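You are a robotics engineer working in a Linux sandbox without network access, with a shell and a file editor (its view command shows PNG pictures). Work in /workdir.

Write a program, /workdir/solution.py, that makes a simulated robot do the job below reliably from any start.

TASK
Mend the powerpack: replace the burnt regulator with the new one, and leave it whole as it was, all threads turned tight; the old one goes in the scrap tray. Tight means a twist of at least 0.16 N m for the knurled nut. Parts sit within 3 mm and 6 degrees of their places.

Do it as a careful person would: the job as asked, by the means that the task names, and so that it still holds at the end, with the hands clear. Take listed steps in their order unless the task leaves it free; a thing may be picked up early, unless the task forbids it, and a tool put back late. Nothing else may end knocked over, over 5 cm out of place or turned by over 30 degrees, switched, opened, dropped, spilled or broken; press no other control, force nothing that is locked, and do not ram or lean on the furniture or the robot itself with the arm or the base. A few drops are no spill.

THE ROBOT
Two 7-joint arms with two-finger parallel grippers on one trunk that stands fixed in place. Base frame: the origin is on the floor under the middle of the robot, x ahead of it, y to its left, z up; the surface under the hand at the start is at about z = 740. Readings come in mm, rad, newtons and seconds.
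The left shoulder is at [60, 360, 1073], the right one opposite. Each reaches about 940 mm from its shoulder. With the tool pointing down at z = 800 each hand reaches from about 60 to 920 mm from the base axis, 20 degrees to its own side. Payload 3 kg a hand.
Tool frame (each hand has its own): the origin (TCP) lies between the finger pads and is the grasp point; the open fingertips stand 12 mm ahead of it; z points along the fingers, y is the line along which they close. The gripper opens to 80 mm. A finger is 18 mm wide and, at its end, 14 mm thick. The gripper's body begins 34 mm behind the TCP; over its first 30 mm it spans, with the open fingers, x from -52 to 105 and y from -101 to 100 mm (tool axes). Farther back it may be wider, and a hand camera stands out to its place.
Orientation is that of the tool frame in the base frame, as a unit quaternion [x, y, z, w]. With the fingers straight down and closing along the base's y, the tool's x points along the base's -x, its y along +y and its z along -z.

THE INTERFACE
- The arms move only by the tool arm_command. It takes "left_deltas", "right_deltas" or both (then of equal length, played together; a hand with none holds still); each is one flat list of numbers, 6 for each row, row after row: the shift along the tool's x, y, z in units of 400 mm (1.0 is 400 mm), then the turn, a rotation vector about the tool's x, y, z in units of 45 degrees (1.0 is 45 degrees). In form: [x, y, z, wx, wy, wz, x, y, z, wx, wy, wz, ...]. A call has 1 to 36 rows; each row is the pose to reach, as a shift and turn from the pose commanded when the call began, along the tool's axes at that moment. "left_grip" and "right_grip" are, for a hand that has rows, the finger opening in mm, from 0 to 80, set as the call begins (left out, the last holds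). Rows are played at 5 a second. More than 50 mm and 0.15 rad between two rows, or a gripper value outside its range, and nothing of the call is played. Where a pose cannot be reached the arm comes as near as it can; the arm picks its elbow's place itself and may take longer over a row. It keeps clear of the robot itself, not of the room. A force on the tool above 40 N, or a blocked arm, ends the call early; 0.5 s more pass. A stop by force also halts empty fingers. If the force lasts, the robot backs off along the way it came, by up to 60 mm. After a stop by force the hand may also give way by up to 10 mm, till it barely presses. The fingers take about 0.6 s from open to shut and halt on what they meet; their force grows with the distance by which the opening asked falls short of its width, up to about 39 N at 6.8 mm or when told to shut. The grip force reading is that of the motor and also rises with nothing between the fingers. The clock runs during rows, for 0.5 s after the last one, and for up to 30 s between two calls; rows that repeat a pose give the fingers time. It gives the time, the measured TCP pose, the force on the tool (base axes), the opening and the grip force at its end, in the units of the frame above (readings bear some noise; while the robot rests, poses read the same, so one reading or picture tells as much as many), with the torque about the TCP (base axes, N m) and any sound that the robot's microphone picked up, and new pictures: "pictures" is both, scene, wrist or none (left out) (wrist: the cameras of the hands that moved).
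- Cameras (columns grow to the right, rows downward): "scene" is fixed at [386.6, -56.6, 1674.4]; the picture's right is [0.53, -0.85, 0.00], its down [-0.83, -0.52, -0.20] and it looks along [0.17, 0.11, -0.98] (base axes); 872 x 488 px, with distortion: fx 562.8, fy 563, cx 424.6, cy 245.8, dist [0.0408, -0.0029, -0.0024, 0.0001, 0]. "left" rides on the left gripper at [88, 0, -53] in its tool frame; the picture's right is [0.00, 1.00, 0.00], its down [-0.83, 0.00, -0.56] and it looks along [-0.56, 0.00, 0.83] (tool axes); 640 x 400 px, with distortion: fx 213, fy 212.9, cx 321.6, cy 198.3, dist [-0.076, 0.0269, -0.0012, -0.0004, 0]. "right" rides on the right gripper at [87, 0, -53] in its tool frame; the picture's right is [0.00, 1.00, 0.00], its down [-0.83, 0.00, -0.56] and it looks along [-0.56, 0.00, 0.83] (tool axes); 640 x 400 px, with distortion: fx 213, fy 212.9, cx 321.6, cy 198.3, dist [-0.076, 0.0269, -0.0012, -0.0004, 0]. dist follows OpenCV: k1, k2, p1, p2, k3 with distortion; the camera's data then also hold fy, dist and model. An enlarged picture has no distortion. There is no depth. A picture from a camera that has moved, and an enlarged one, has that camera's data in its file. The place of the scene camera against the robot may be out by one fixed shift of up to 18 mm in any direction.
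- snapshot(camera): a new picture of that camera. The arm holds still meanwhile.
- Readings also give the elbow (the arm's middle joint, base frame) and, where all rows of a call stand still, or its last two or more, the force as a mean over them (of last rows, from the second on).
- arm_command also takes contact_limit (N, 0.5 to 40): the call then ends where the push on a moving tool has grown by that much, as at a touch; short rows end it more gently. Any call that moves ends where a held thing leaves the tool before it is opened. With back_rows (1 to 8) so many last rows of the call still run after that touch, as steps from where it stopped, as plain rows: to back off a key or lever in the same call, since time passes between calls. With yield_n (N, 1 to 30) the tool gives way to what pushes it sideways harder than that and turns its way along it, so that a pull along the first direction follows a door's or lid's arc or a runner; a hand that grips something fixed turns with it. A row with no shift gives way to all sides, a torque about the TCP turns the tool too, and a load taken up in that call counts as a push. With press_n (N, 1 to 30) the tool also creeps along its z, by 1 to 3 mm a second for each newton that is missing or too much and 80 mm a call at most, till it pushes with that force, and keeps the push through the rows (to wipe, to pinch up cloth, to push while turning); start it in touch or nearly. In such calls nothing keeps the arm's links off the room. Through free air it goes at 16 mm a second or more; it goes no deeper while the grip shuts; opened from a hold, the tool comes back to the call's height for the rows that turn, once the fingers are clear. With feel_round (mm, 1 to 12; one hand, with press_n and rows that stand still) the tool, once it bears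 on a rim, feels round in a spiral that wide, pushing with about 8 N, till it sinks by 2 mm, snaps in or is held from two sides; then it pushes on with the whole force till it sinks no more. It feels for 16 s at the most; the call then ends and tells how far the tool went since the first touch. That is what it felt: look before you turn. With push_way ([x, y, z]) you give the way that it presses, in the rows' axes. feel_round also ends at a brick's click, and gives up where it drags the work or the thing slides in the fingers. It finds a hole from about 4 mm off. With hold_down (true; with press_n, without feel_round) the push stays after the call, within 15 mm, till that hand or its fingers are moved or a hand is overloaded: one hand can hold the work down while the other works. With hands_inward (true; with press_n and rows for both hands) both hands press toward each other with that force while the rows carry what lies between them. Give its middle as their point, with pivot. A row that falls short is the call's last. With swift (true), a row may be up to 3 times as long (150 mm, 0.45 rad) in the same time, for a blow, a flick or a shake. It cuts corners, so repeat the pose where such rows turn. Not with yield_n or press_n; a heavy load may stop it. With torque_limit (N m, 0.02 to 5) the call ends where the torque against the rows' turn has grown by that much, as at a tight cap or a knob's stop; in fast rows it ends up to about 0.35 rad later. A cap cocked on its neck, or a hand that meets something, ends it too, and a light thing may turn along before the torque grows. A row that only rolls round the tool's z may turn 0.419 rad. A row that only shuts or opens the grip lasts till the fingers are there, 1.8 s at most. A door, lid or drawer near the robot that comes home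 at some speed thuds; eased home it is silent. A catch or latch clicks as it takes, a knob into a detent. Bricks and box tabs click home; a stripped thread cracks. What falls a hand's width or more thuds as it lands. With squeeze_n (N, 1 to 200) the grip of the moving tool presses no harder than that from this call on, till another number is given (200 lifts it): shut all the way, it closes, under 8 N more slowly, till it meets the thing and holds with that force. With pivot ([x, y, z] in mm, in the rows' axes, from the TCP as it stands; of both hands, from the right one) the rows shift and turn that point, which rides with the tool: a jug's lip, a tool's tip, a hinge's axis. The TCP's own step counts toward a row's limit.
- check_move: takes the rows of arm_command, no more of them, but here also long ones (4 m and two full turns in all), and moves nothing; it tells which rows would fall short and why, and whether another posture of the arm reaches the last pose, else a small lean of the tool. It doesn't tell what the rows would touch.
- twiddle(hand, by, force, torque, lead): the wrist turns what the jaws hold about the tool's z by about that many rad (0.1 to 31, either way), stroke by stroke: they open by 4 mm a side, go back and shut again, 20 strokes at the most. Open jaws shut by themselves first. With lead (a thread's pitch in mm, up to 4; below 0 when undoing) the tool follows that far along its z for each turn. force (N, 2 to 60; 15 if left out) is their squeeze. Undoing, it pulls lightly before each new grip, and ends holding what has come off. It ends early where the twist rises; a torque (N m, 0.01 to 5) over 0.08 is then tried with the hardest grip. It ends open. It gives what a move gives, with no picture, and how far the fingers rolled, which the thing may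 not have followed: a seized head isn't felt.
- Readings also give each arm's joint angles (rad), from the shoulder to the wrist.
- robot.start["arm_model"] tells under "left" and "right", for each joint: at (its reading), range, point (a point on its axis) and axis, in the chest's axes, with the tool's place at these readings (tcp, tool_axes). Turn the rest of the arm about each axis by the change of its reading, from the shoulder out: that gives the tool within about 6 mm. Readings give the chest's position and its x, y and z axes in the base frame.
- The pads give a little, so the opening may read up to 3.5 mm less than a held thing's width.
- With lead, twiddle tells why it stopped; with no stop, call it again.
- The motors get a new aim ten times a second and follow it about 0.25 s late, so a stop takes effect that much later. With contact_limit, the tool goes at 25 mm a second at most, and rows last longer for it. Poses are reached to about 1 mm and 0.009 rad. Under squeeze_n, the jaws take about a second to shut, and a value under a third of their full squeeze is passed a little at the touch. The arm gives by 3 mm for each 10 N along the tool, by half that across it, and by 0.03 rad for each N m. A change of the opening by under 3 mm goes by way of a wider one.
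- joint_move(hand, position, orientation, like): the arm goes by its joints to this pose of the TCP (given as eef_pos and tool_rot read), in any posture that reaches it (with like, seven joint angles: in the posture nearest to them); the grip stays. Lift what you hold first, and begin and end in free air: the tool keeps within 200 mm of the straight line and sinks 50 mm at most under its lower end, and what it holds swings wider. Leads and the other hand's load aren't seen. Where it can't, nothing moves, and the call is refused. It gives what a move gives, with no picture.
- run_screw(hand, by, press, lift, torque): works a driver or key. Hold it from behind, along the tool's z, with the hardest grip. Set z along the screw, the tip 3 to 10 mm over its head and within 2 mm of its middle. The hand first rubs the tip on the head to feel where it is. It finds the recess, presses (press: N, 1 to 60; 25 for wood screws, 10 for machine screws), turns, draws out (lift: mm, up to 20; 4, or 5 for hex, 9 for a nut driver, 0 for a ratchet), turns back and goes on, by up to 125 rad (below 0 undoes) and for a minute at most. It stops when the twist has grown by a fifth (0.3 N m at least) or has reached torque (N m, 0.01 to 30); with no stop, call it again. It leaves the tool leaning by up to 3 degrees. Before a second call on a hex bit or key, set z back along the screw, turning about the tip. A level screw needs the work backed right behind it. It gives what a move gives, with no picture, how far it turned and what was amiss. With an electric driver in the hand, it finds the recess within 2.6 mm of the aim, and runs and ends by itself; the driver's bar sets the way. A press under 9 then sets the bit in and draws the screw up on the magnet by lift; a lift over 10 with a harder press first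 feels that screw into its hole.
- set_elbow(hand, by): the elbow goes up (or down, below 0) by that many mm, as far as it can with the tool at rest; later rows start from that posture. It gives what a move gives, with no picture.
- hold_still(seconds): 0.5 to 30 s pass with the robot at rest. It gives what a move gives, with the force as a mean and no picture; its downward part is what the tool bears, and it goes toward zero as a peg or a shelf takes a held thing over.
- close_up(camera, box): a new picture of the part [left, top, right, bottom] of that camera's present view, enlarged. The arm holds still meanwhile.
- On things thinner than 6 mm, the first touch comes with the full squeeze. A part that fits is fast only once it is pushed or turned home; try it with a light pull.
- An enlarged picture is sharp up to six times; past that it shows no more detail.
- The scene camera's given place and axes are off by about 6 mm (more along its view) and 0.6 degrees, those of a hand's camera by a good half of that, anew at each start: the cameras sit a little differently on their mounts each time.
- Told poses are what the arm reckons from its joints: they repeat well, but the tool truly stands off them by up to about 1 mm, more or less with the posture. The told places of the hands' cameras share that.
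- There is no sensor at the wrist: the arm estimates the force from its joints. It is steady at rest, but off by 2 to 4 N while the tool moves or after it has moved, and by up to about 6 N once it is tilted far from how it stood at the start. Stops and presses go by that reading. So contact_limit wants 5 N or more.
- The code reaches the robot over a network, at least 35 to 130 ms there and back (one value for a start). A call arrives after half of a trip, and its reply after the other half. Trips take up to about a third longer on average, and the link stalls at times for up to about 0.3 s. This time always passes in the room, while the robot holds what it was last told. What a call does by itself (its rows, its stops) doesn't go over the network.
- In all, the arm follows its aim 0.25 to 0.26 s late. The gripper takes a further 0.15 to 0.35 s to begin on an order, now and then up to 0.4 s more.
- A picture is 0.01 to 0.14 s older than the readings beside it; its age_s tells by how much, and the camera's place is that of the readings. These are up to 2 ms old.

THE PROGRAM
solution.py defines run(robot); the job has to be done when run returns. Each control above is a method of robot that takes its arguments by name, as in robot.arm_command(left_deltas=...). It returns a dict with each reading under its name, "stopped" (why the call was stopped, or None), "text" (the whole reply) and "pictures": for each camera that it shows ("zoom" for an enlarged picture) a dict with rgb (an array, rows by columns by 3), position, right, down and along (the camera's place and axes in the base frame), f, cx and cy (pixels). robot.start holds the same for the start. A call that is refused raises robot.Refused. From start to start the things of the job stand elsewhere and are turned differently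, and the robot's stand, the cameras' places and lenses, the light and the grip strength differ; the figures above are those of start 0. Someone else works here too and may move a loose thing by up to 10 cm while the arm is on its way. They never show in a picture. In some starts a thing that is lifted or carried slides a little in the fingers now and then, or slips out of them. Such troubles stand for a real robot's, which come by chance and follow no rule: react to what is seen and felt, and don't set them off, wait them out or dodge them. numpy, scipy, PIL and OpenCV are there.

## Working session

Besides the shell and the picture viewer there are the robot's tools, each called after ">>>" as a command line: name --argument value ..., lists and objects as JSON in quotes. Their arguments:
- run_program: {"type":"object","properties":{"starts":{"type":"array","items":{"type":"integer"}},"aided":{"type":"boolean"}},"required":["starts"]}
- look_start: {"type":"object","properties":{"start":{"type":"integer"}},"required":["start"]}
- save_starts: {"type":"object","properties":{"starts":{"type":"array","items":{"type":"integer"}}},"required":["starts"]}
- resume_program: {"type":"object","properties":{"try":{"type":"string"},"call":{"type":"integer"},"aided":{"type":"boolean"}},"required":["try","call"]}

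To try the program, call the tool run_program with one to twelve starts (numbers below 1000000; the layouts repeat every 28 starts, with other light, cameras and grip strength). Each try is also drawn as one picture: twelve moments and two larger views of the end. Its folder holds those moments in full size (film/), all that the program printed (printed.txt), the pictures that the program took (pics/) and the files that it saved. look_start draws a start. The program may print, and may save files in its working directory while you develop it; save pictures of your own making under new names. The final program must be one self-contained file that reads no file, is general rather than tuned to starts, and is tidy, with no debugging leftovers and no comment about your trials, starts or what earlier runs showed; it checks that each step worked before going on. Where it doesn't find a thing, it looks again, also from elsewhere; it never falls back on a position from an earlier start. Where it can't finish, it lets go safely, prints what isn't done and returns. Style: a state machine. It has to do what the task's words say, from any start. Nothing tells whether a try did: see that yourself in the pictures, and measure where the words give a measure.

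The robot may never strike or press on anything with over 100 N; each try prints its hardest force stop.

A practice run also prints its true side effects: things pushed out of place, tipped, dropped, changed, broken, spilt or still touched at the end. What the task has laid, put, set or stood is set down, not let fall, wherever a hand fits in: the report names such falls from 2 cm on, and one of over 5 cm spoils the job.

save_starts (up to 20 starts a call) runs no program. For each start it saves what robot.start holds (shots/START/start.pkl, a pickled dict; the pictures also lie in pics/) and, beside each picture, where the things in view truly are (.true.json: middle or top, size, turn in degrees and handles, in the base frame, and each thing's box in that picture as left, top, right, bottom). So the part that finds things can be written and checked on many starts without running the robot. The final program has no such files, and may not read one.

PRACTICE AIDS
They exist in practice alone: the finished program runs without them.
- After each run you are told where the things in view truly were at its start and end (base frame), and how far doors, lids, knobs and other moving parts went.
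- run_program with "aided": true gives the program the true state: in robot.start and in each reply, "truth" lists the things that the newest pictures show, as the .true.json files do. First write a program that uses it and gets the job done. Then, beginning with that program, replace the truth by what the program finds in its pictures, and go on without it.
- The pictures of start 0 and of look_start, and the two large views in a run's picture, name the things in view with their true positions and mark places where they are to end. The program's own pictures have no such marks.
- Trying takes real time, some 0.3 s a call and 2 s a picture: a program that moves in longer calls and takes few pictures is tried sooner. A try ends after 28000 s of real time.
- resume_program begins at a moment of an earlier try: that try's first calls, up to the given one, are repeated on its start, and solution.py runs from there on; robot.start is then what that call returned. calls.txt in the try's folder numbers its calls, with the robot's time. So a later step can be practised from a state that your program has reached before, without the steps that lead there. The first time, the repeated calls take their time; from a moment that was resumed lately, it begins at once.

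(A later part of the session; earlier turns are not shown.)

```bash
cd /workdir; grep -n "LIFT_COVER" runs/052_start1/log.txt | head -2; awk '/LIFT_COVER/{f=1} f' runs/052_start1/log.txt | cut -c1-260 | head -90
```

```text
140: 182.9 #132 ===== LIFT_COVER turns 6.00 real 361
152: 196.1 #141 ===== LIFT_COVER turns 6.00 real 376
 182.9 #132 ===== LIFT_COVER turns 6.00 real 361
 182.9 #132 plan cover left turn 0 lean 0 skew 0 cost 3  [761 146 740]
 185.9 #133   l 8 {'left_grip': 49.0} [591.6 -41.6 889.1] yaw -177 F [-0.8 0.8 0.6] Tz -0.13 gap 49.0 0.2 J[0.7 0.6 -0.0 1.7 0.0 0.8 0.7] E[251 215 1295]   
 185.9 #134 glance cover share 1.00/144  m86 step [0.7 0.7 0.1] 0.0 ERR [0.3 -0.1 0.1] yaw -0.0 tilt 0.1/0  
 187.6 #135   l 4 {} [592.4 -40.7 841.8] yaw -177 F [0.4 0.5 -0.2] Tz 0.11 gap 49.0 0.1 J[0.7 0.6 -0.0 1.7 0.0 0.7 0.7] E[264 204 1275]   
 187.6 #136 glance cover share 1.00/133  m79 step [-0.2 0.1 -0.0] 0.0 ERR [0.1 -0.0 -0.0] yaw -0.0 tilt 0.1/0  
 189.6 #137   l 6 {'contact_limit': 8} [593.1 -41.4 819.2] yaw -177 F [-0.2 -0.9 1.8] Tz 0.13 gap 49.0 0.1 J[0.7 0.7 -0.0 1.7 0.0 0.7 0.7] E[271 199 1263]   
 191.3 #138   l 1 {'squeeze_n': 200, 'left_grip': 0.0} [593.0 -41.3 819.2] yaw -177 F [0.1 -1.0 0.8] Tz 0.02 gap 39.6 37.0 J[0.7 0.7 -0.0 1.7 0.0 0.7 0.7] E[271 199 1263]   
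 192.5 #139   l 3 {'contact_limit': 12} [592.6 -41.0 834.0] yaw -177 F [0.4 -0.7 -2.3] Tz -0.18 gap 39.6 37.1 J[0.7 0.7 -0.0 1.7 0.0 0.7 0.7] E[267 203 1271]   
 194.9 #140   l 4 {} [592.1 -41.2 902.2] yaw -177 F [0.3 0.2 -0.4] Tz -0.10 gap 0.0 26.0 J[0.7 0.5 -0.0 1.7 0.0 0.8 0.7] E[247 218 1300]  STOP stopped in row 4 (left hand): the held thing left the tool; the commanded pose is now the  
 194.9 #140 !!!!! SETBACK the left arm stopped lifting the cover: stopped in row 4 (left hand): the held thing left the tool; the commanded pose is now the measured one
 196.1 #141   l 1 {'left_grip': 9.0} [592.1 -41.1 902.2] yaw -177 F [0.3 0.3 -0.4] Tz -0.08 gap 10.1 0.1 J[0.7 0.5 -0.0 1.7 0.0 0.8 0.7] E[247 218 1300]   
 196.1 #141 ===== LIFT_COVER turns 6.00 real 376
 196.1 #143 glance cover share 0.52/129  m15 step [-3.5 1.0 0.8] 4.3 ERR [-8.8 3.0 13.8] yaw 1.3 tilt 2.7/15  
 196.1 #143 spot cover 0.52/15[610 -38 764] ERR [-8.8 3.0 13.8] yaw 1.3 tilt 2.7/15
 201.3 #144   l 9 {} [575.0 128.7 981.3] yaw 156 F [0.7 -1.0 0.1] Tz -0.11 gap 10.1 0.0 J[0.4 0.2 -0.0 2.1 0.0 0.9 -0.0] E[178 307 1373]   
 201.3 #146 glance cover share 0.54/132  m18 step [-4.5 7.1 -1.8] 10.0 ERR [-3.5 -1.5 11.2] yaw -0.5 tilt 3.9/15  
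 201.3 #147 glance cover share 0.22/132 NONE m-25 step [-7.4 9.4 0.4] 8.5 ERR [2.1 -12.0 2.4] yaw -2.0 tilt 2.1/15  
 201.3 #148 glance cover share 0.17/132 NONE m-31 step [0.2 1.4 0.1] -2.4 ERR [39.4 -36.9 -9.9] yaw -12.9 tilt 0.9/15  
 201.3 #149 glance cover share 0.20/131 NONE m-30 step [-1.5 5.4 -4.2] -0.7 ERR [44.1 32.9 -2.2] yaw -71.2 tilt 2.1/15  
 201.3 #150 glance cover share 0.14/132 NONE m-38 step [5.3 6.7 -2.6] -8.4 ERR [48.8 27.8 -12.6] yaw -71.4 tilt 2.6/15  
 201.3 #151 glance cover share 0.19/128 NONE m-31 step [0.5 -3.4 -2.4] 1.5 ERR [37.6 36.8 10.6] yaw -69.0 tilt 1.0/15  
 201.3 #152 glance cover share 0.55/38  m6 step [-1.5 1.2 1.2] 2.8 ERR [112.0 -30.8 14.2] yaw 164.7 tilt 3.9/15  
 201.3 #152 spot cover 0.54/18[616 -42 761] 0.55/6[731 -72 764] ERR [112.0 -30.8 14.2] yaw 164.7 tilt 3.9/15
 208.3 #153   l 8 {} [450.4 5.4 979.5] yaw 138 F [0.0 -0.5 0.0] Tz 0.01 gap 10.1 0.1 J[0.6 0.1 0.2 2.3 -0.0 0.8 0.0] E[136 295 1384]   
 208.3 #154 spot cover NOTHING
 214.2 #155   l 14 {} [699.7 252.9 981.1] yaw 170 F [0.4 -0.2 0.3] Tz -0.04 gap 10.1 0.1 J[0.3 0.4 -0.1 1.8 0.0 1.0 -0.0] E[252 319 1334]   
 214.2 #157 glance cover share 0.15/131 NONE m-34 step [-1.5 2.7 -3.8] -3.3 ERR [44.1 0.5 -13.8] yaw -88.8 tilt 4.1/15  
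 214.2 #158 glance cover share 0.11/122 NONE m-36 step [4.3 -2.5 6.5] 4.3 ERR [26.6 10.2 8.5] yaw -58.7 tilt 1.9/15  
 214.2 #159 glance cover share 0.15/119 NONE m-30 step [-8.7 -2.8 2.7] 5.7 ERR [13.6 26.8 15.7] yaw -57.3 tilt 2.2/15  
 214.2 #160 glance cover share 0.41/37 NONE m0 step [3.6 0.0 -1.4] -5.7 ERR [15.2 -53.1 -11.4] yaw -23.7 tilt 3.1/15  
 214.2 #161 glance cover share 0.41/39 NONE m0 step [-0.1 0.9 -0.4] 3.3 ERR [7.4 -48.0 1.6] yaw 0.3 tilt 2.1/15  
 214.2 #162 glance cover share 0.32/38 NONE m-3 step [-3.3 -3.1 0.5] 2.3 ERR [2.1 -32.9 13.5] yaw -0.7 tilt 1.8/15  
 214.2 #162 spot cover NOTHING
 222.7 #163   l 17 {} [305.5 269.6 1151.3] yaw -150 F [0.2 -0.1 -0.6] Tz -0.10 gap 10.1 0.1 J[0.3 -1.0 0.0 2.7 0.0 1.5 0.8] E[-150 419 1317]   
 223.6 #164   SET_ELBOW left [305.8 269.5 1151.1] J[0.3 -1.0 0.0 2.7 0.0 1.5 0.8] E[-149 419 1317]  []
 228.2 #165   r 20 {} [574.7 129.2 979.2] yaw -136 F [1.0 -0.7 0.7] Tz 0.05 gap 79.9 0.0 J[0.5 0.6 0.4 1.5 -0.3 1.1 0.1] E[268 -223 1284]   
 228.2 #167 glance cover share 0.18/124 NONE m-31 step [-9.9 -0.1 -3.5] 8.5 ERR [6.0 6.2 9.5] yaw -9.5 tilt 3.1/15  
 228.2 #168 glance cover share 0.15/124 NONE m-32 step [-11.6 -7.5 -3.7] 7.1 ERR [14.9 -7.6 -1.7] yaw -10.9 tilt 3.2/15  
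 228.2 #169 glance cover share 0.19/130 NONE m-27 step [-5.1 3.7 -5.4] -2.0 ERR [34.2 -17.6 -15.4] yaw -5.0 tilt 2.5/15  
 228.2 #170 glance cover share 0.11/132 NONE m-40 step [-3.5 -7.0 0.9] -2.5 ERR [44.3 31.1 -9.1] yaw -65.5 tilt 2.5/15  
 228.2 #170 spot cover NOTHING
 233.5 #171   r 5 {} [491.2 45.9 979.3] yaw -137 F [-0.2 0.1 -0.2] Tz 0.03 gap 79.9 0.1 J[0.3 0.3 0.5 2.0 -0.1 0.9 0.1] E[192 -278 1360]   
 234.7 #172   r 3 {} [451.3 5.2 980.0] yaw -137 F [2.3 1.1 0.3] Tz 0.05 gap 79.9 0.0 J[0.3 0.1 0.5 2.2 -0.0 0.8 0.0] E[145 -296 1382]   
 234.7 #174 glance cover share 0.26/144 NONE m-22 step [-5.9 1.5 -4.5] 3.8 ERR [5.8 3.5 8.5] yaw 0.8 tilt 1.9/15  
 234.7 #175 glance cover share 0.24/144 NONE m-24 step [-7.0 4.9 -2.6] 5.5 ERR [19.5 9.0 -0.6] yaw 2.5 tilt 3.2/15  
 234.7 #176 glance cover share 0.19/144 NONE m-31 step [2.0 -3.7 -0.8] 2.4 ERR [41.3 0.5 -10.8] yaw -0.6 tilt 0.8/15  
 234.7 #176 spot cover NOTHING
 240.2 #177   r 7 {} [561.0 119.2 979.5] yaw -136 F [2.7 1.5 0.2] Tz -0.05 gap 79.9 0.0 J[0.4 0.6 0.4 1.6 -0.2 1.1 0.1] E[258 -232 1299]   
 241.2 #178   r 2 {} [578.5 138.5 979.8] yaw -136 F [0.5 -1.0 0.0] Tz 0.02 gap 79.9 0.1 J[0.5 0.7 0.4 1.4 -0.3 1.1 0.1] E[272 -217 1277]   
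 241.2 #180 glance cover share 0.16/119 NONE m-29 step [1.1 1.3 3.1] 8.6 ERR [12.8 7.6 16.1] yaw -9.4 tilt 1.6/15  
 241.2 #181 glance cover share 0.24/91 NONE m-15 step [-10.0 -8.0 -4.7] 8.6 ERR [14.4 -10.2 -2.7] yaw -9.5 tilt 3.8/15  
 241.2 #182 glance cover share 0.09/128 NONE m-41 step [-0.4 -6.1 -4.3] 3.3 ERR [21.9 -6.2 -14.3] yaw -22.2 tilt 3.0/15  
 241.2 #183 glance cover share 0.16/44 NONE m-11 step [-4.6 -0.3 -3.6] 1.1 ERR [32.5 -57.7 -13.6] yaw 35.6 tilt 2.0/15  
 241.2 #183 spot cover NOTHING
 246.3 #184   r 5 {'right_grip': 80.0} [598.8 36.1 928.0] yaw -150 F [3.1 0.2 -1.3] Tz 0.08 gap 79.9 0.1 J[0.3 0.5 0.3 1.7 -0.2 0.9 0.2] E[268 -258 1304]   
 247.8 #185   r 4 {} [613.9 -41.3 889.2] yaw -160 F [1.5 0.2 -1.1] Tz 0.00 gap 79.9 0.0 J[0.3 0.5 0.3 1.9 -0.2 0.8 0.3] E[271 -280 1309]   
 247.8 #186 glance cover share 0.47/152 NONE m10 step [-0.2 -0.1 0.4] -0.9 ERR [-3.7 -1.6 11.6] yaw -1.4 tilt 3.9/15  
 247.8 #188 glance cover share 0.44/144 NONE m5 step [-9.3 -0.2 -1.6] -3.5 ERR [-1.8 1.8 11.4] yaw 0.9 tilt 1.3/15  
 247.8 #189 glance cover share 0.28/144 NONE m-19 step [-4.5 3.3 5.8] -0.4 ERR [15.7 9.6 7.8] yaw 4.1 tilt 3.5/15  
 247.8 #190 glance cover share 0.12/144 NONE m-43 step [-5.7 9.0 2.1] -4.5 ERR [29.3 0.5 -7.9] yaw 14.9 tilt 2.0/15  
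 247.8 #191 glance cover share 0.11/132 NONE m-41 step [1.7 2.9 1.9] -4.4 ERR [74.9 40.9 -8.1] yaw -29.9 tilt 1.0/15  
 247.8 #191 spot cover NOTHING
 253.2 #192   r 5 {} [591.9 56.1 941.2] yaw -147 F [0.3 -0.8 -0.6] Tz 0.09 gap 79.9 0.0 J[0.4 0.5 0.3 1.7 -0.2 1.0 0.2] E[265 -251 1303]   
 254.6 #193   r 4 {} [574.7 129.5 980.1] yaw -136 F [0.6 -0.8 -0.7] Tz 0.02 gap 79.9 0.1 J[0.5 0.6 0.4 1.5 -0.3 1.1 0.1] E[266 -223 1286]   
 254.6 #195 glance cover share 0.25/111 NONE m-19 step [-11.7 -11.3 0.3] 9.8 ERR [4.2 -5.1 13.3] yaw -8.2 tilt 3.1/15  
 254.6 #196 glance cover share 0.18/124 NONE m-28 step [-9.2 -10.2 -7.1] 7.8 ERR [17.4 -10.3 -5.1] yaw -10.2 tilt 3.0/15  
 254.6 #197 glance cover share 0.18/130 NONE m-29 step [-3.9 4.2 -7.1] 1.0 ERR [35.4 -17.1 -17.1] yaw -2.1 tilt 3.5/15  
 254.6 #198 glance cover share 0.10/132 NONE m-42 step [-4.8 -8.1 0.5] -1.2 ERR [42.9 29.9 -9.5] yaw -64.2 tilt 1.8/15  
 254.6 #198 spot cover NOTHING
 259.9 #199   r 5 {} [492.2 46.2 979.5] yaw -137 F [-0.8 1.9 -0.7] Tz -0.01 gap 79.9 0.1 J[0.3 0.3 0.4 2.0 -0.1 0.9 0.1] E[192 -277 1360]   
 261.1 #200   r 3 {} [451.1 4.8 980.3] yaw -137 F [1.6 1.6 -0.7] Tz -0.02 gap 79.9 0.1 J[0.3 0.1 0.5 2.2 -0.1 0.8 0.0] E[145 -296 1382]   
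 261.1 #202 glance cover share 0.26/144 NONE m-21 step [-5.5 1.1 -4.6] 3.8 ERR [6.1 3.1 8.4] yaw 0.8 tilt 1.8/15  
 261.1 #203 glance cover share 0.26/141 NONE m-22 step [2.5 6.2 1.5] 5.7 ERR [26.9 8.2 3.5] yaw 2.7 tilt 2.2/15  
 261.1 #204 glance cover share 0.19/144 NONE m-32 step [-2.8 3.1 -2.1] 2.4 ERR [36.5 7.3 -12.1] yaw -0.6 tilt 0.2/15  
 261.1 #204 spot cover NOTHING
 266.5 #205   r 7 {} [560.4 119.7 980.4] yaw -136 F [0.6 -1.3 0.8] Tz -0.10 gap 79.9 0.0 J[0.4 0.6 0.4 1.6 -0.2 1.1 0.1] E[257 -231 1299]   
 267.8 #206   r 2 {} [579.3 138.2 979.5] yaw -136 F [0.9 -1.6 -1.9] Tz 0.15 gap 79.9 0.1 J[0.5 0.7 0.4 1.4 -0.3 1.1 0.1] E[271 -217 1277]   
 267.8 #208 glance cover share 0.26/95 NONE m-15 step [-7.0 -7.9 4.5] 8.0 ERR [4.7 -1.7 17.5] yaw -10.0 tilt 1.3/15  
 267.8 #209 glance cover share 0.18/115 NONE m-27 step [-9.3 -0.5 -4.1] 9.2 ERR [15.1 -2.7 -2.1] yaw -8.8 tilt 1.0/15  
 267.8 #210 glance cover share 0.13/118 NONE m-34 step [-6.6 -6.3 -5.9] 5.4 ERR [15.7 -6.4 -15.9] yaw -20.1 tilt 5.8/15  
 267.8 #211 glance cover share 0.18/44 NONE m-10 step [1.9 2.8 4.3] 2.2 ERR [39.1 -54.6 -5.7] yaw 36.7 tilt 3.4/15  
 267.8 #211 spot cover NOTHING
 273.2 #212   r 5 {} [518.4 47.5 1017.3] yaw -153 F [-0.1 0.8 -0.6] Tz 0.08 gap 79.9 0.1 J[0.4 0.3 0.4 1.9 -0.1 1.0 0.3] E[194 -275 1358]   
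 274.9 #213   r 5 {} [442.5 -66.9 1064.4] yaw -173 F [1.7 -0.7 0.9] Tz -0.13 gap 79.9 0.1 J[0.3 -0.2 0.3 2.3 0.1 1.0 0.5] E[64 -330 1398]   
 277.2 #214   r 9 {} [304.9 -271.2 1150.5] yaw 150 F [1.0 0.8 0.3] Tz 0.08 gap 79.9 0.0 J[0.1 -1.0 0.2 2.7 0.1 1.5 0.7] E[-162 -375 1312]   
 278.1 #215   r 1 {} [305.8 -271.2 1150.6] yaw 150 F [1.5 1.4 -0.1] Tz 0.09 gap 79.9 0.1 J[0.1 -1.0 0.2 2.7 0.1 1.5 0.7] E[-160 -374 1314]   
 279.0 #216   SET_ELBOW right [305.9 -271.2 1150.6] J[0.1 -1.0 0.2 2.7 0.1 1.5 0.7] E[-160 -374 1314]  []
 282.4 #217   l 14 {} [574.5 128.8 980.2] yaw 156 F [-0.7 0.7 -0.1] Tz -0.03 gap 10.1 0.1 J[0.4 0.2 -0.0 2.1 0.0 0.9 0.0] E[179 306 1373]   
 282.4 #219 glance cover share 0.58/132  m23 step [-1.0 6.9 -0.0] 10.0 ERR [0.1 -1.6 13.0] yaw -0.5 tilt 6.6/15  
```

View /workdir/runs/052_start1/film.png

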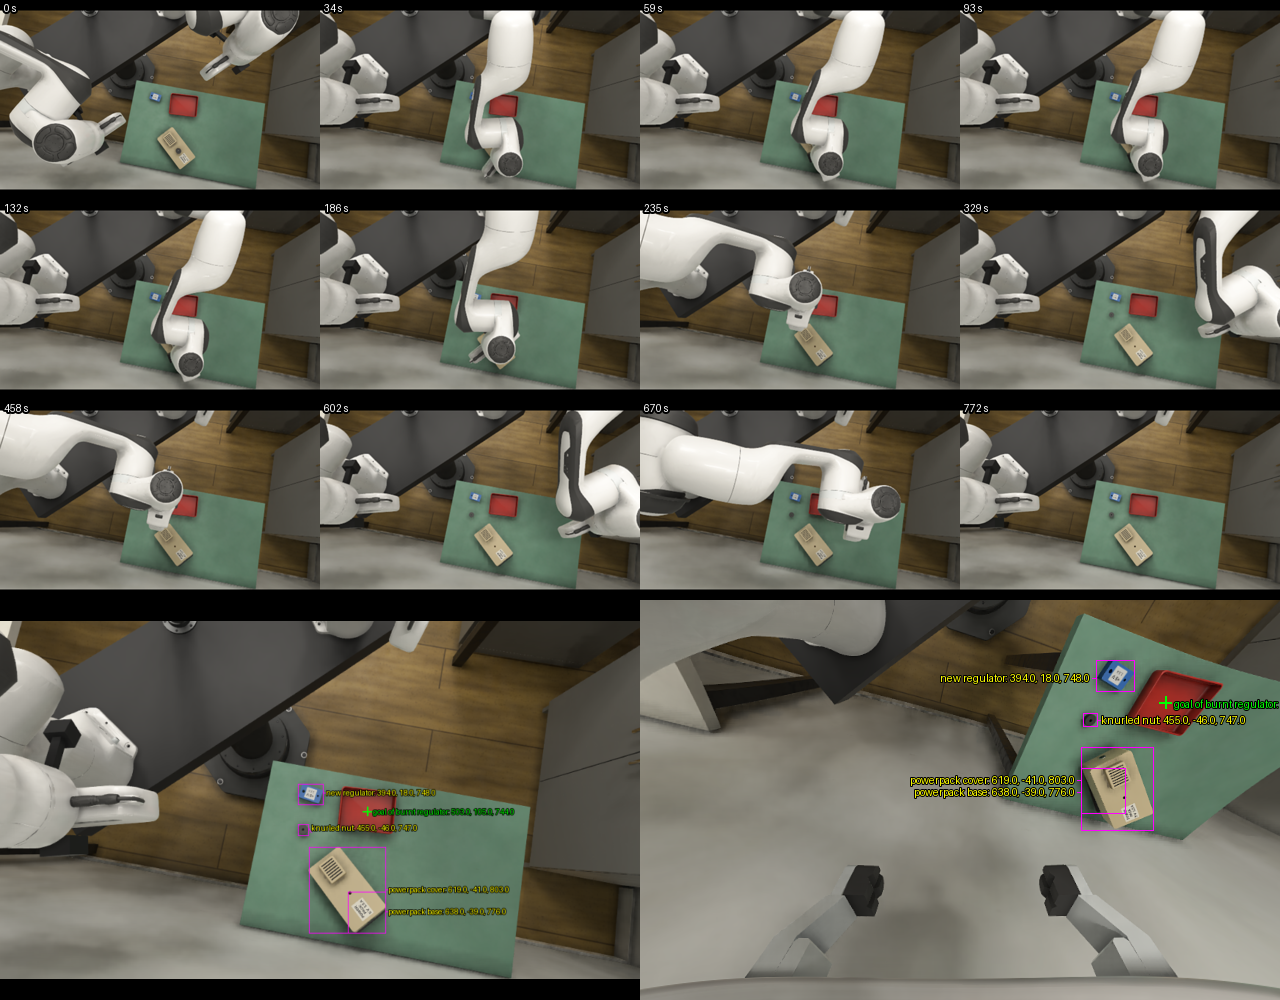

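```bash
cd /workdir && ls dev/src && cat dev/src/30_*.py
```

```text
10_geometry.py
20_edges.py
25_things.py
30_view.py
35_find.py
40_arm.py
50_plan.py
60_crew.py
70_job.py


# ---------------------------------------------------------------- pictures

def camera_pose(picture):
    """The camera's told pose, with the picture's right, down and depth as its axes."""
    pose = np.eye(4)
    axes = np.column_stack([picture["right"], picture["down"], picture["along"]])
    pose[:3, :3] = Rotation.from_matrix(axes).as_matrix()
    pose[:3, 3] = picture["position"]
    return pose


def lookup(image, pixels):
    """The image's values at any array of pixel places."""
    flat = pixels.reshape(-1, 2).astype(np.float32)
    grid = np.pad(flat, ((0, -len(flat) % 512), (0, 0))).reshape(-1, 512, 2)
    values = cv2.remap(image, grid, None, cv2.INTER_LINEAR, borderMode=cv2.BORDER_REPLICATE)
    values = values.reshape((-1,) + image.shape[2:])[:len(flat)]
    return values.reshape(pixels.shape[:-1] + image.shape[2:])


class Lens:
    """Maps points in a camera's axes to its pixels."""

    def __init__(self, picture):
        self.focal = np.array([picture["f"], picture.get("fy", picture["f"])], float)
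        self.centre = np.array([picture["cx"], picture["cy"]], float)
        self.dist = np.array(picture.get("dist", np.zeros(5)), float)
        self.size = np.array(picture["rgb"].shape[1::-1])

    def pixels(self, points):
        """Points behind the camera or far to its side land outside the picture."""
        depth = np.maximum(points[..., 2], 1e-3)
        x, y = np.clip(points[..., 0] / depth, -3, 3), np.clip(points[..., 1] / depth, -3, 3)
        k1, k2, p1, p2, k3 = self.dist
        r2 = x * x + y * y
        gain = 1 + r2 * (k1 + r2 * (k2 + r2 * k3))
        bent = np.stack([x * gain + 2 * p1 * x * y + p2 * (r2 + 2 * x * x),
                         y * gain + 2 * p2 * x * y + p1 * (r2 + 2 * y * y)], -1)
        return np.where(points[..., 2:] > 5, bent * self.focal + self.centre, -1e3)


@dataclass
class Fit:
    """A pose that was matched to a picture."""
    pose: np.ndarray
    matched: int
    shown: int
    merit: float = -math.inf    # the edges that match, as far as they are plain, less those that do not

    @property
    def share(self):
        return self.matched / max(self.shown, 1)

    @property
    def convincing(self):
        return self.share >= 0.75 and self.merit >= 12


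class View:
    """One picture with its camera's pose, and a mask of what the hand leaves in sight."""

    def __init__(self, picture, pose, tool=None):
        self.lens = Lens(picture)
        self.pose, self.tool = pose, tool
        self.rgb = cv2.GaussianBlur(picture["rgb"].astype(np.float32), (0, 0), 0.7)
        self.open = np.zeros(self.rgb.shape[:2], np.uint8)
        self.open[2:-2, 2:-2] = 1

    def pixels(self, points):
        return self.lens.pixels(carry(inverse(self.pose), points))

    def in_sight(self, pixels):
        column, row = np.moveaxis(np.clip(pixels, 0, self.lens.size - 1).round().astype(int), -1, 0)
        return self.open[row, column] > 0

    def hide(self, points):
        """Mask the outline of a convex body."""
        outline = cv2.convexHull(self.pixels(points).round().astype(np.int32))
        cv2.fillConvexPoly(self.open, outline, 0)

    @cached_property
    def colours(self):
        """Each pixel's colour against the table's, which cancels the light and the camera's cast."""
        red, green, blue = np.moveaxis(np.log(self.rgb + 8), -1, 0)
        colours = np.dstack([red - green, blue - green, green])
        greenish = (red + blue - 2 * green < -0.27) & (red - green < -0.05) & (blue - green < 0.05)
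        return colours - np.median(colours[greenish] if greenish.any() else colours.reshape(-1, 3), 0)

    def likeness(self, colour, points, unseen=0.0):
        """How far each point shows the colour, from 0 to 1."""
        pixels = self.pixels(points)
        shows = lookup(cv2.inRange(self.colours, *colour), pixels) / np.float32(255)
        return np.where(self.in_sight(pixels), shows, np.float32(unseen))

    def find_edges(self, edges, pose, reach):
        """Seek each edge within reach (mm) of where the pose puts it.

        Gives the edges that should show, the picture's normal to each, its
        pixels per mm, the pixel where it was found, and its strength there.
        """
        edges = edges.moved(pose)
        at, along, out = edges.at, edges.along, edges.out
        pixel = self.pixels(at)
        tangent = self.pixels(at + 0.2 * along) - pixel
        tangent /= np.linalg.norm(tangent, axis=1, keepdims=True) + 1e-9
        normal = tangent[:, ::-1] * (1, -1)
        scale = np.sum((self.pixels(at + 0.2 * out) - pixel) * normal, 1) / 0.2
        normal *= np.sign(scale)[:, None]
        shown = np.flatnonzero(self.in_sight(pixel) & (np.abs(scale) > 0.05)
                               & edges.shown_to(self.pose[:3, 3]))
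        pixel, tangent, normal = pixel[shown], tangent[shown], normal[shown]
        scale = np.abs(scale[shown])
        if not len(shown):
            return shown, normal, scale, pixel, np.zeros(0)
        limit = np.maximum(reach * scale, 1.5)
        count = int(2 * limit.max()) + 4
        steps = np.arange(-count, count + 1) * 0.5
        probe = pixel[:, None] + steps[None, :, None] * normal[:, None]
        colours = sum(lookup(self.rgb, probe + side * tangent[:, None]) for side in (-1.2, 0, 1.2)) / 3
        profile = np.einsum("nsc,nc->ns", colours, edges.tint[shown])
        drop = (profile[:, :-4] - profile[:, 4:]) / (colours.mean((1, 2))[:, None] + 30)
        drop, steps = np.where(edges.signed[shown, None], drop, np.abs(drop)), steps[2:-2]
        middle = drop[:, 1:-1]
        peak = (middle >= drop[:, :-2]) & (middle > drop[:, 2:]) & (np.abs(steps[1:-1]) <= limit[:, None])
        nearness = 1 - 0.5 * (steps[1:-1] / limit[:, None]) ** 2
        best = np.argmax(np.where(peak, middle * nearness, -1), 1) + 1
        rows = np.arange(len(shown))
        before, top, after = (drop[rows, best + k] for k in (-1, 0, 1))
        fraction = np.clip(0.5 * (before - after) / np.minimum(before - 2 * top + after, -1e-6), -1, 1)
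        found = pixel + (steps[best] + 0.5 * fraction)[:, None] * normal
        return shown, normal, scale, found, peak[rows, best - 1] * top

    def fit(self, edges, start, slack, reaches=(2.5, 2.0, 1.5, 1.0, 0.7, 0.5), prior=None):
        """Match edges to the picture; slack is how far each of the six freedoms may stray."""
        pose, prior = start, start if prior is None else prior
        nudges = np.array([0.05] * 3 + [0.001] * 3)
        nudged = [make_pose(step[:3], step[3:]) for step in np.diag(nudges)]
        for reach in reaches:
            shown, normal, scale, found, strength = self.find_edges(edges, pose, reach)
            good = strength > 0.025
            if good.sum() < 8:
                return Fit(pose, 0, len(shown))
            at, normal, scale, found = edges.at[shown[good]], normal[good], scale[good], found[good]
            here = self.pixels(carry(pose, at))
            miss = np.sum((found - here) * normal, 1)
            slope = np.column_stack([np.sum((self.pixels(carry(pose @ nudge, at)) - here) * normal, 1)
                                     for nudge in nudged]) / nudges
            noise = np.maximum(0.3 * reach * scale, 0.5)
            pull = 1 / np.square(slack)
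            step = np.zeros(6)
            for _ in range(4):
                weight = 1 / noise ** 2 / (1 + ((miss - slope @ step) / noise) ** 2) ** 2
                step = np.linalg.solve(slope.T @ (slope * weight[:, None]) + np.diag(pull),
                                       slope.T @ (miss * weight) + pull * offset(pose, prior))
            pose = pose @ make_pose(step[:3], step[3:])
        matched = np.abs(miss - slope @ step) < np.maximum(0.3 * scale, 0.7)
        plain = np.minimum(strength[good][matched] / 0.08, 1).sum()
        return Fit(pose, int(matched.sum()), len(shown), plain - 0.4 * len(shown))

    def contrast(self, edges, poses, step):
        """For each pose, how well the picture's contrasts agree with the edges."""
        seen_from = inverse(self.pose) @ np.asarray(poses)
        shown = edges.shown_to(inverse(seen_from[len(poses) // 2])[:3, 3])
        colours, sight = [], True
        for side in (-step, step):
            points = (edges.at + side * edges.out)[shown]
            pixels = self.lens.pixels(points @ seen_from[:, :3, :3].transpose(0, 2, 1)
                                      + seen_from[:, None, :3, 3])
            colours.append(lookup(self.rgb, pixels))
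            sight = sight & self.in_sight(pixels)
        inner, outer = colours
        drop = np.einsum("pnc,nc->pn", inner - outer, edges.tint[shown]) / ((inner + outer).mean(2) / 2 + 30)
        return np.sum(np.clip(np.where(edges.signed[shown], drop, np.abs(drop)), -0.15, 0.25) * sight, 1)

    def best_fit(self, edges, expected, starts, slack, step=1.0):
        """The best match among fits from the expected pose and the most promising of many others."""
        order = np.argsort(-self.contrast(edges, starts, step))[:4]
        fits = [self.fit(edges, start, slack, prior=expected) for start in [expected, *(starts[k] for k in order)]]
        most = max(fit.matched for fit in fits)
        return next(fit for fit in fits if fit.matched >= 0.97 * most)
```

```bash
cd /workdir && cat dev/src/20_*.py; ls runs/052_start1 | head -30; ls runs/052_start1/*.pkl | wc -l; grep -n "real" runs/052_*/log.txt | grep END
```

```text
# ---------------------------------------------------------------- edge models

# Weights on red, green and blue that tell the inside of an edge from its outside.
LIGHTER = np.array([1.0, 1.0, 1.0]) / 3
DARKER = -LIGHTER
REDDER = np.array([1.0, -1.0, 0.0])
GREENER = np.array([-0.5, 1.0, -0.5])
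LESS_GREEN = np.array([0.5, -1.5, 0.3])
BLUER = np.array([-0.5, -0.5, 1.0])
MORE_RED = np.array([1.0, 0.0, 0.0])
MORE_BLUE = np.array([0.0, 0.0, 1.0])

# When an edge shows: the range of the cosine between its outward side and the way to the camera.
EDGE_ON = 0.06
ALWAYS, FACING, AVERTED, UNSEEN = (-1, 1), (0.05, 1), (-1, -0.05), (-1, EDGE_ON)


@dataclass
class Edges:
    """Points on a thing's edges, each with its direction, outward side and contrast."""
    at: np.ndarray
    along: np.ndarray
    out: np.ndarray
    tint: np.ndarray
    shows: np.ndarray
    signed: np.ndarray      # False where the contrast may go either way
    face: np.ndarray        # the normal of a face that has to be in sight, or zero
    squarely: np.ndarray    # the least cosine at which that face has to be seen
    walls: np.ndarray       # the normal of walls that rise close by on both sides, or zero

    def __add__(self, other):
        return Edges(*(np.concatenate(pair) for pair in zip(vars(self).values(),
                                                            vars(other).values())))

    def moved(self, pose):
        turn = pose[:3, :3].T
        return replace(self, at=carry(pose, self.at), along=self.along @ turn, out=self.out @ turn,
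                       face=self.face @ turn, walls=self.walls @ turn)

    def either_way(self):
        return replace(self, signed=np.zeros_like(self.signed))

    def on_face(self, normal, squarely=0.3):
        return replace(self, face=np.broadcast_to(normal, self.at.shape), squarely=np.full(len(self.at), squarely))

    def between_walls(self, normal):
        return replace(self, walls=np.broadcast_to(normal, self.at.shape))

    def shown_to(self, camera):
        """Which of them show from that place."""
        towards = camera - self.at
        towards /= np.linalg.norm(towards, axis=1, keepdims=True)
        facing, (low, high) = np.sum(self.out * towards, 1), self.shows.T
        return ((np.sum(self.face * towards, 1) >= self.squarely) & (low <= facing) & (facing <= high)
                & (np.abs(np.sum(self.walls * towards, 1)) < 0.3))


def edges_at(at, out, tint, shows=ALWAYS, along=None):
    at = np.array(at, float)
    out = np.broadcast_to(np.array(out, float), at.shape)
    along = np.cross(UP, out) if along is None else np.broadcast_to(along, at.shape)
    count = len(at)
    return Edges(at, along, out, np.tile(tint, (count, 1)), np.tile(shows, (count, 1)), np.ones(count, bool),
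                 np.zeros_like(at), np.zeros(count), np.zeros_like(at))


def line(start, end, out, tint, count, shows=ALWAYS):
    way = np.subtract(end, start, dtype=float)
    return edges_at(np.linspace(start, end, count), out, tint, shows, way / np.linalg.norm(way))


def circle(x, y, z, radius, tint, count, shows=ALWAYS):
    out = np.array([heading(2 * math.pi * (k + 0.5) / count) for k in range(count)])
    return edges_at(out * radius + (x, y, z), out, tint, shows)


def rectangle(x, y, z, length, width, tint, counts, corner=1.0, shows=ALWAYS):
    """The four sides of a level rectangle, short of its corners."""
    a, b = length / 2, width / 2
    sides = []
    for side in (-1, 1):
        for along in np.linspace(corner - a, a - corner, counts[0] + 2)[1:-1]:
            sides.append(((x + along, y + side * b, z), (0, side, 0)))
        for across in np.linspace(corner - b, b - corner, counts[1] + 2)[1:-1]:
            sides.append(((x + side * a, y + across, z), (side, 0, 0)))
    return edges_at([at for at, _ in sides], [out for _, out in sides], tint, shows)


def joined(edges):
    edges = list(edges)
    return sum(edges[1:], edges[0])


def crease(at, one, other, tint):
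    """Points where faces with these normals meet; they show where only one of them is in sight."""
    along = np.cross(one, other)
    along /= np.linalg.norm(along, axis=-1, keepdims=True)
    return joined(edges_at(at, out, tint, UNSEEN, along).on_face(face, EDGE_ON)
                  for face, out in ((one, other), (other, one)))


def box_outline(size, tint):
    """The outline of a box that stands on the origin, from whichever side it is seen."""
    half, edges = np.divide(size, 2), []
    for one, other in combinations(np.vstack([np.eye(3), -np.eye(3)]), 2):
        if one @ other == 0:
            along = np.abs(np.cross(one, other))
            at = (one + other + UP) * half + np.outer(spaced(along @ half - 4.5, 5), along)
            edges.append(crease(at, one, other, tint))
    return joined(edges)


def drum_outline(radius, low, high, tint):
    """The outline of an upright cylinder, from whichever side it is seen."""
    out, before, after = (np.array([heading((turn + by) * DEG) for turn in range(0, 360, 15)])
                          for by in (0, -15, 15))
    return (crease(out * radius + UP * high, out, UP, tint) + crease(out * radius + UP * low, out, -UP, tint)
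            + joined(crease(out * radius + UP * z, before, after, tint) for z in np.linspace(low, high, 5)[1:-1]))
calls.txt
film
film.png
gl_143.pkl
gl_146.pkl
gl_147.pkl
gl_148.pkl
gl_149.pkl
gl_150.pkl
gl_151.pkl
gl_152.pkl
gl_157.pkl
gl_158.pkl
gl_159.pkl
gl_160.pkl
gl_161.pkl
gl_162.pkl
gl_167.pkl
gl_168.pkl
gl_169.pkl
gl_170.pkl
gl_174.pkl
gl_175.pkl
gl_176.pkl
gl_180.pkl
gl_181.pkl
gl_182.pkl
gl_183.pkl
gl_186.pkl
gl_188.pkl
289
runs/052_start1/log.txt:734: 772.1 #704 END real 1440
runs/052_start509128/log.txt:481: 610.3 #447 END real 992
runs/052_start634673/log.txt:386: 512.0 #354 END real 825
runs/052_start837402/log.txt:438: 606.7 #400 END real 954
```

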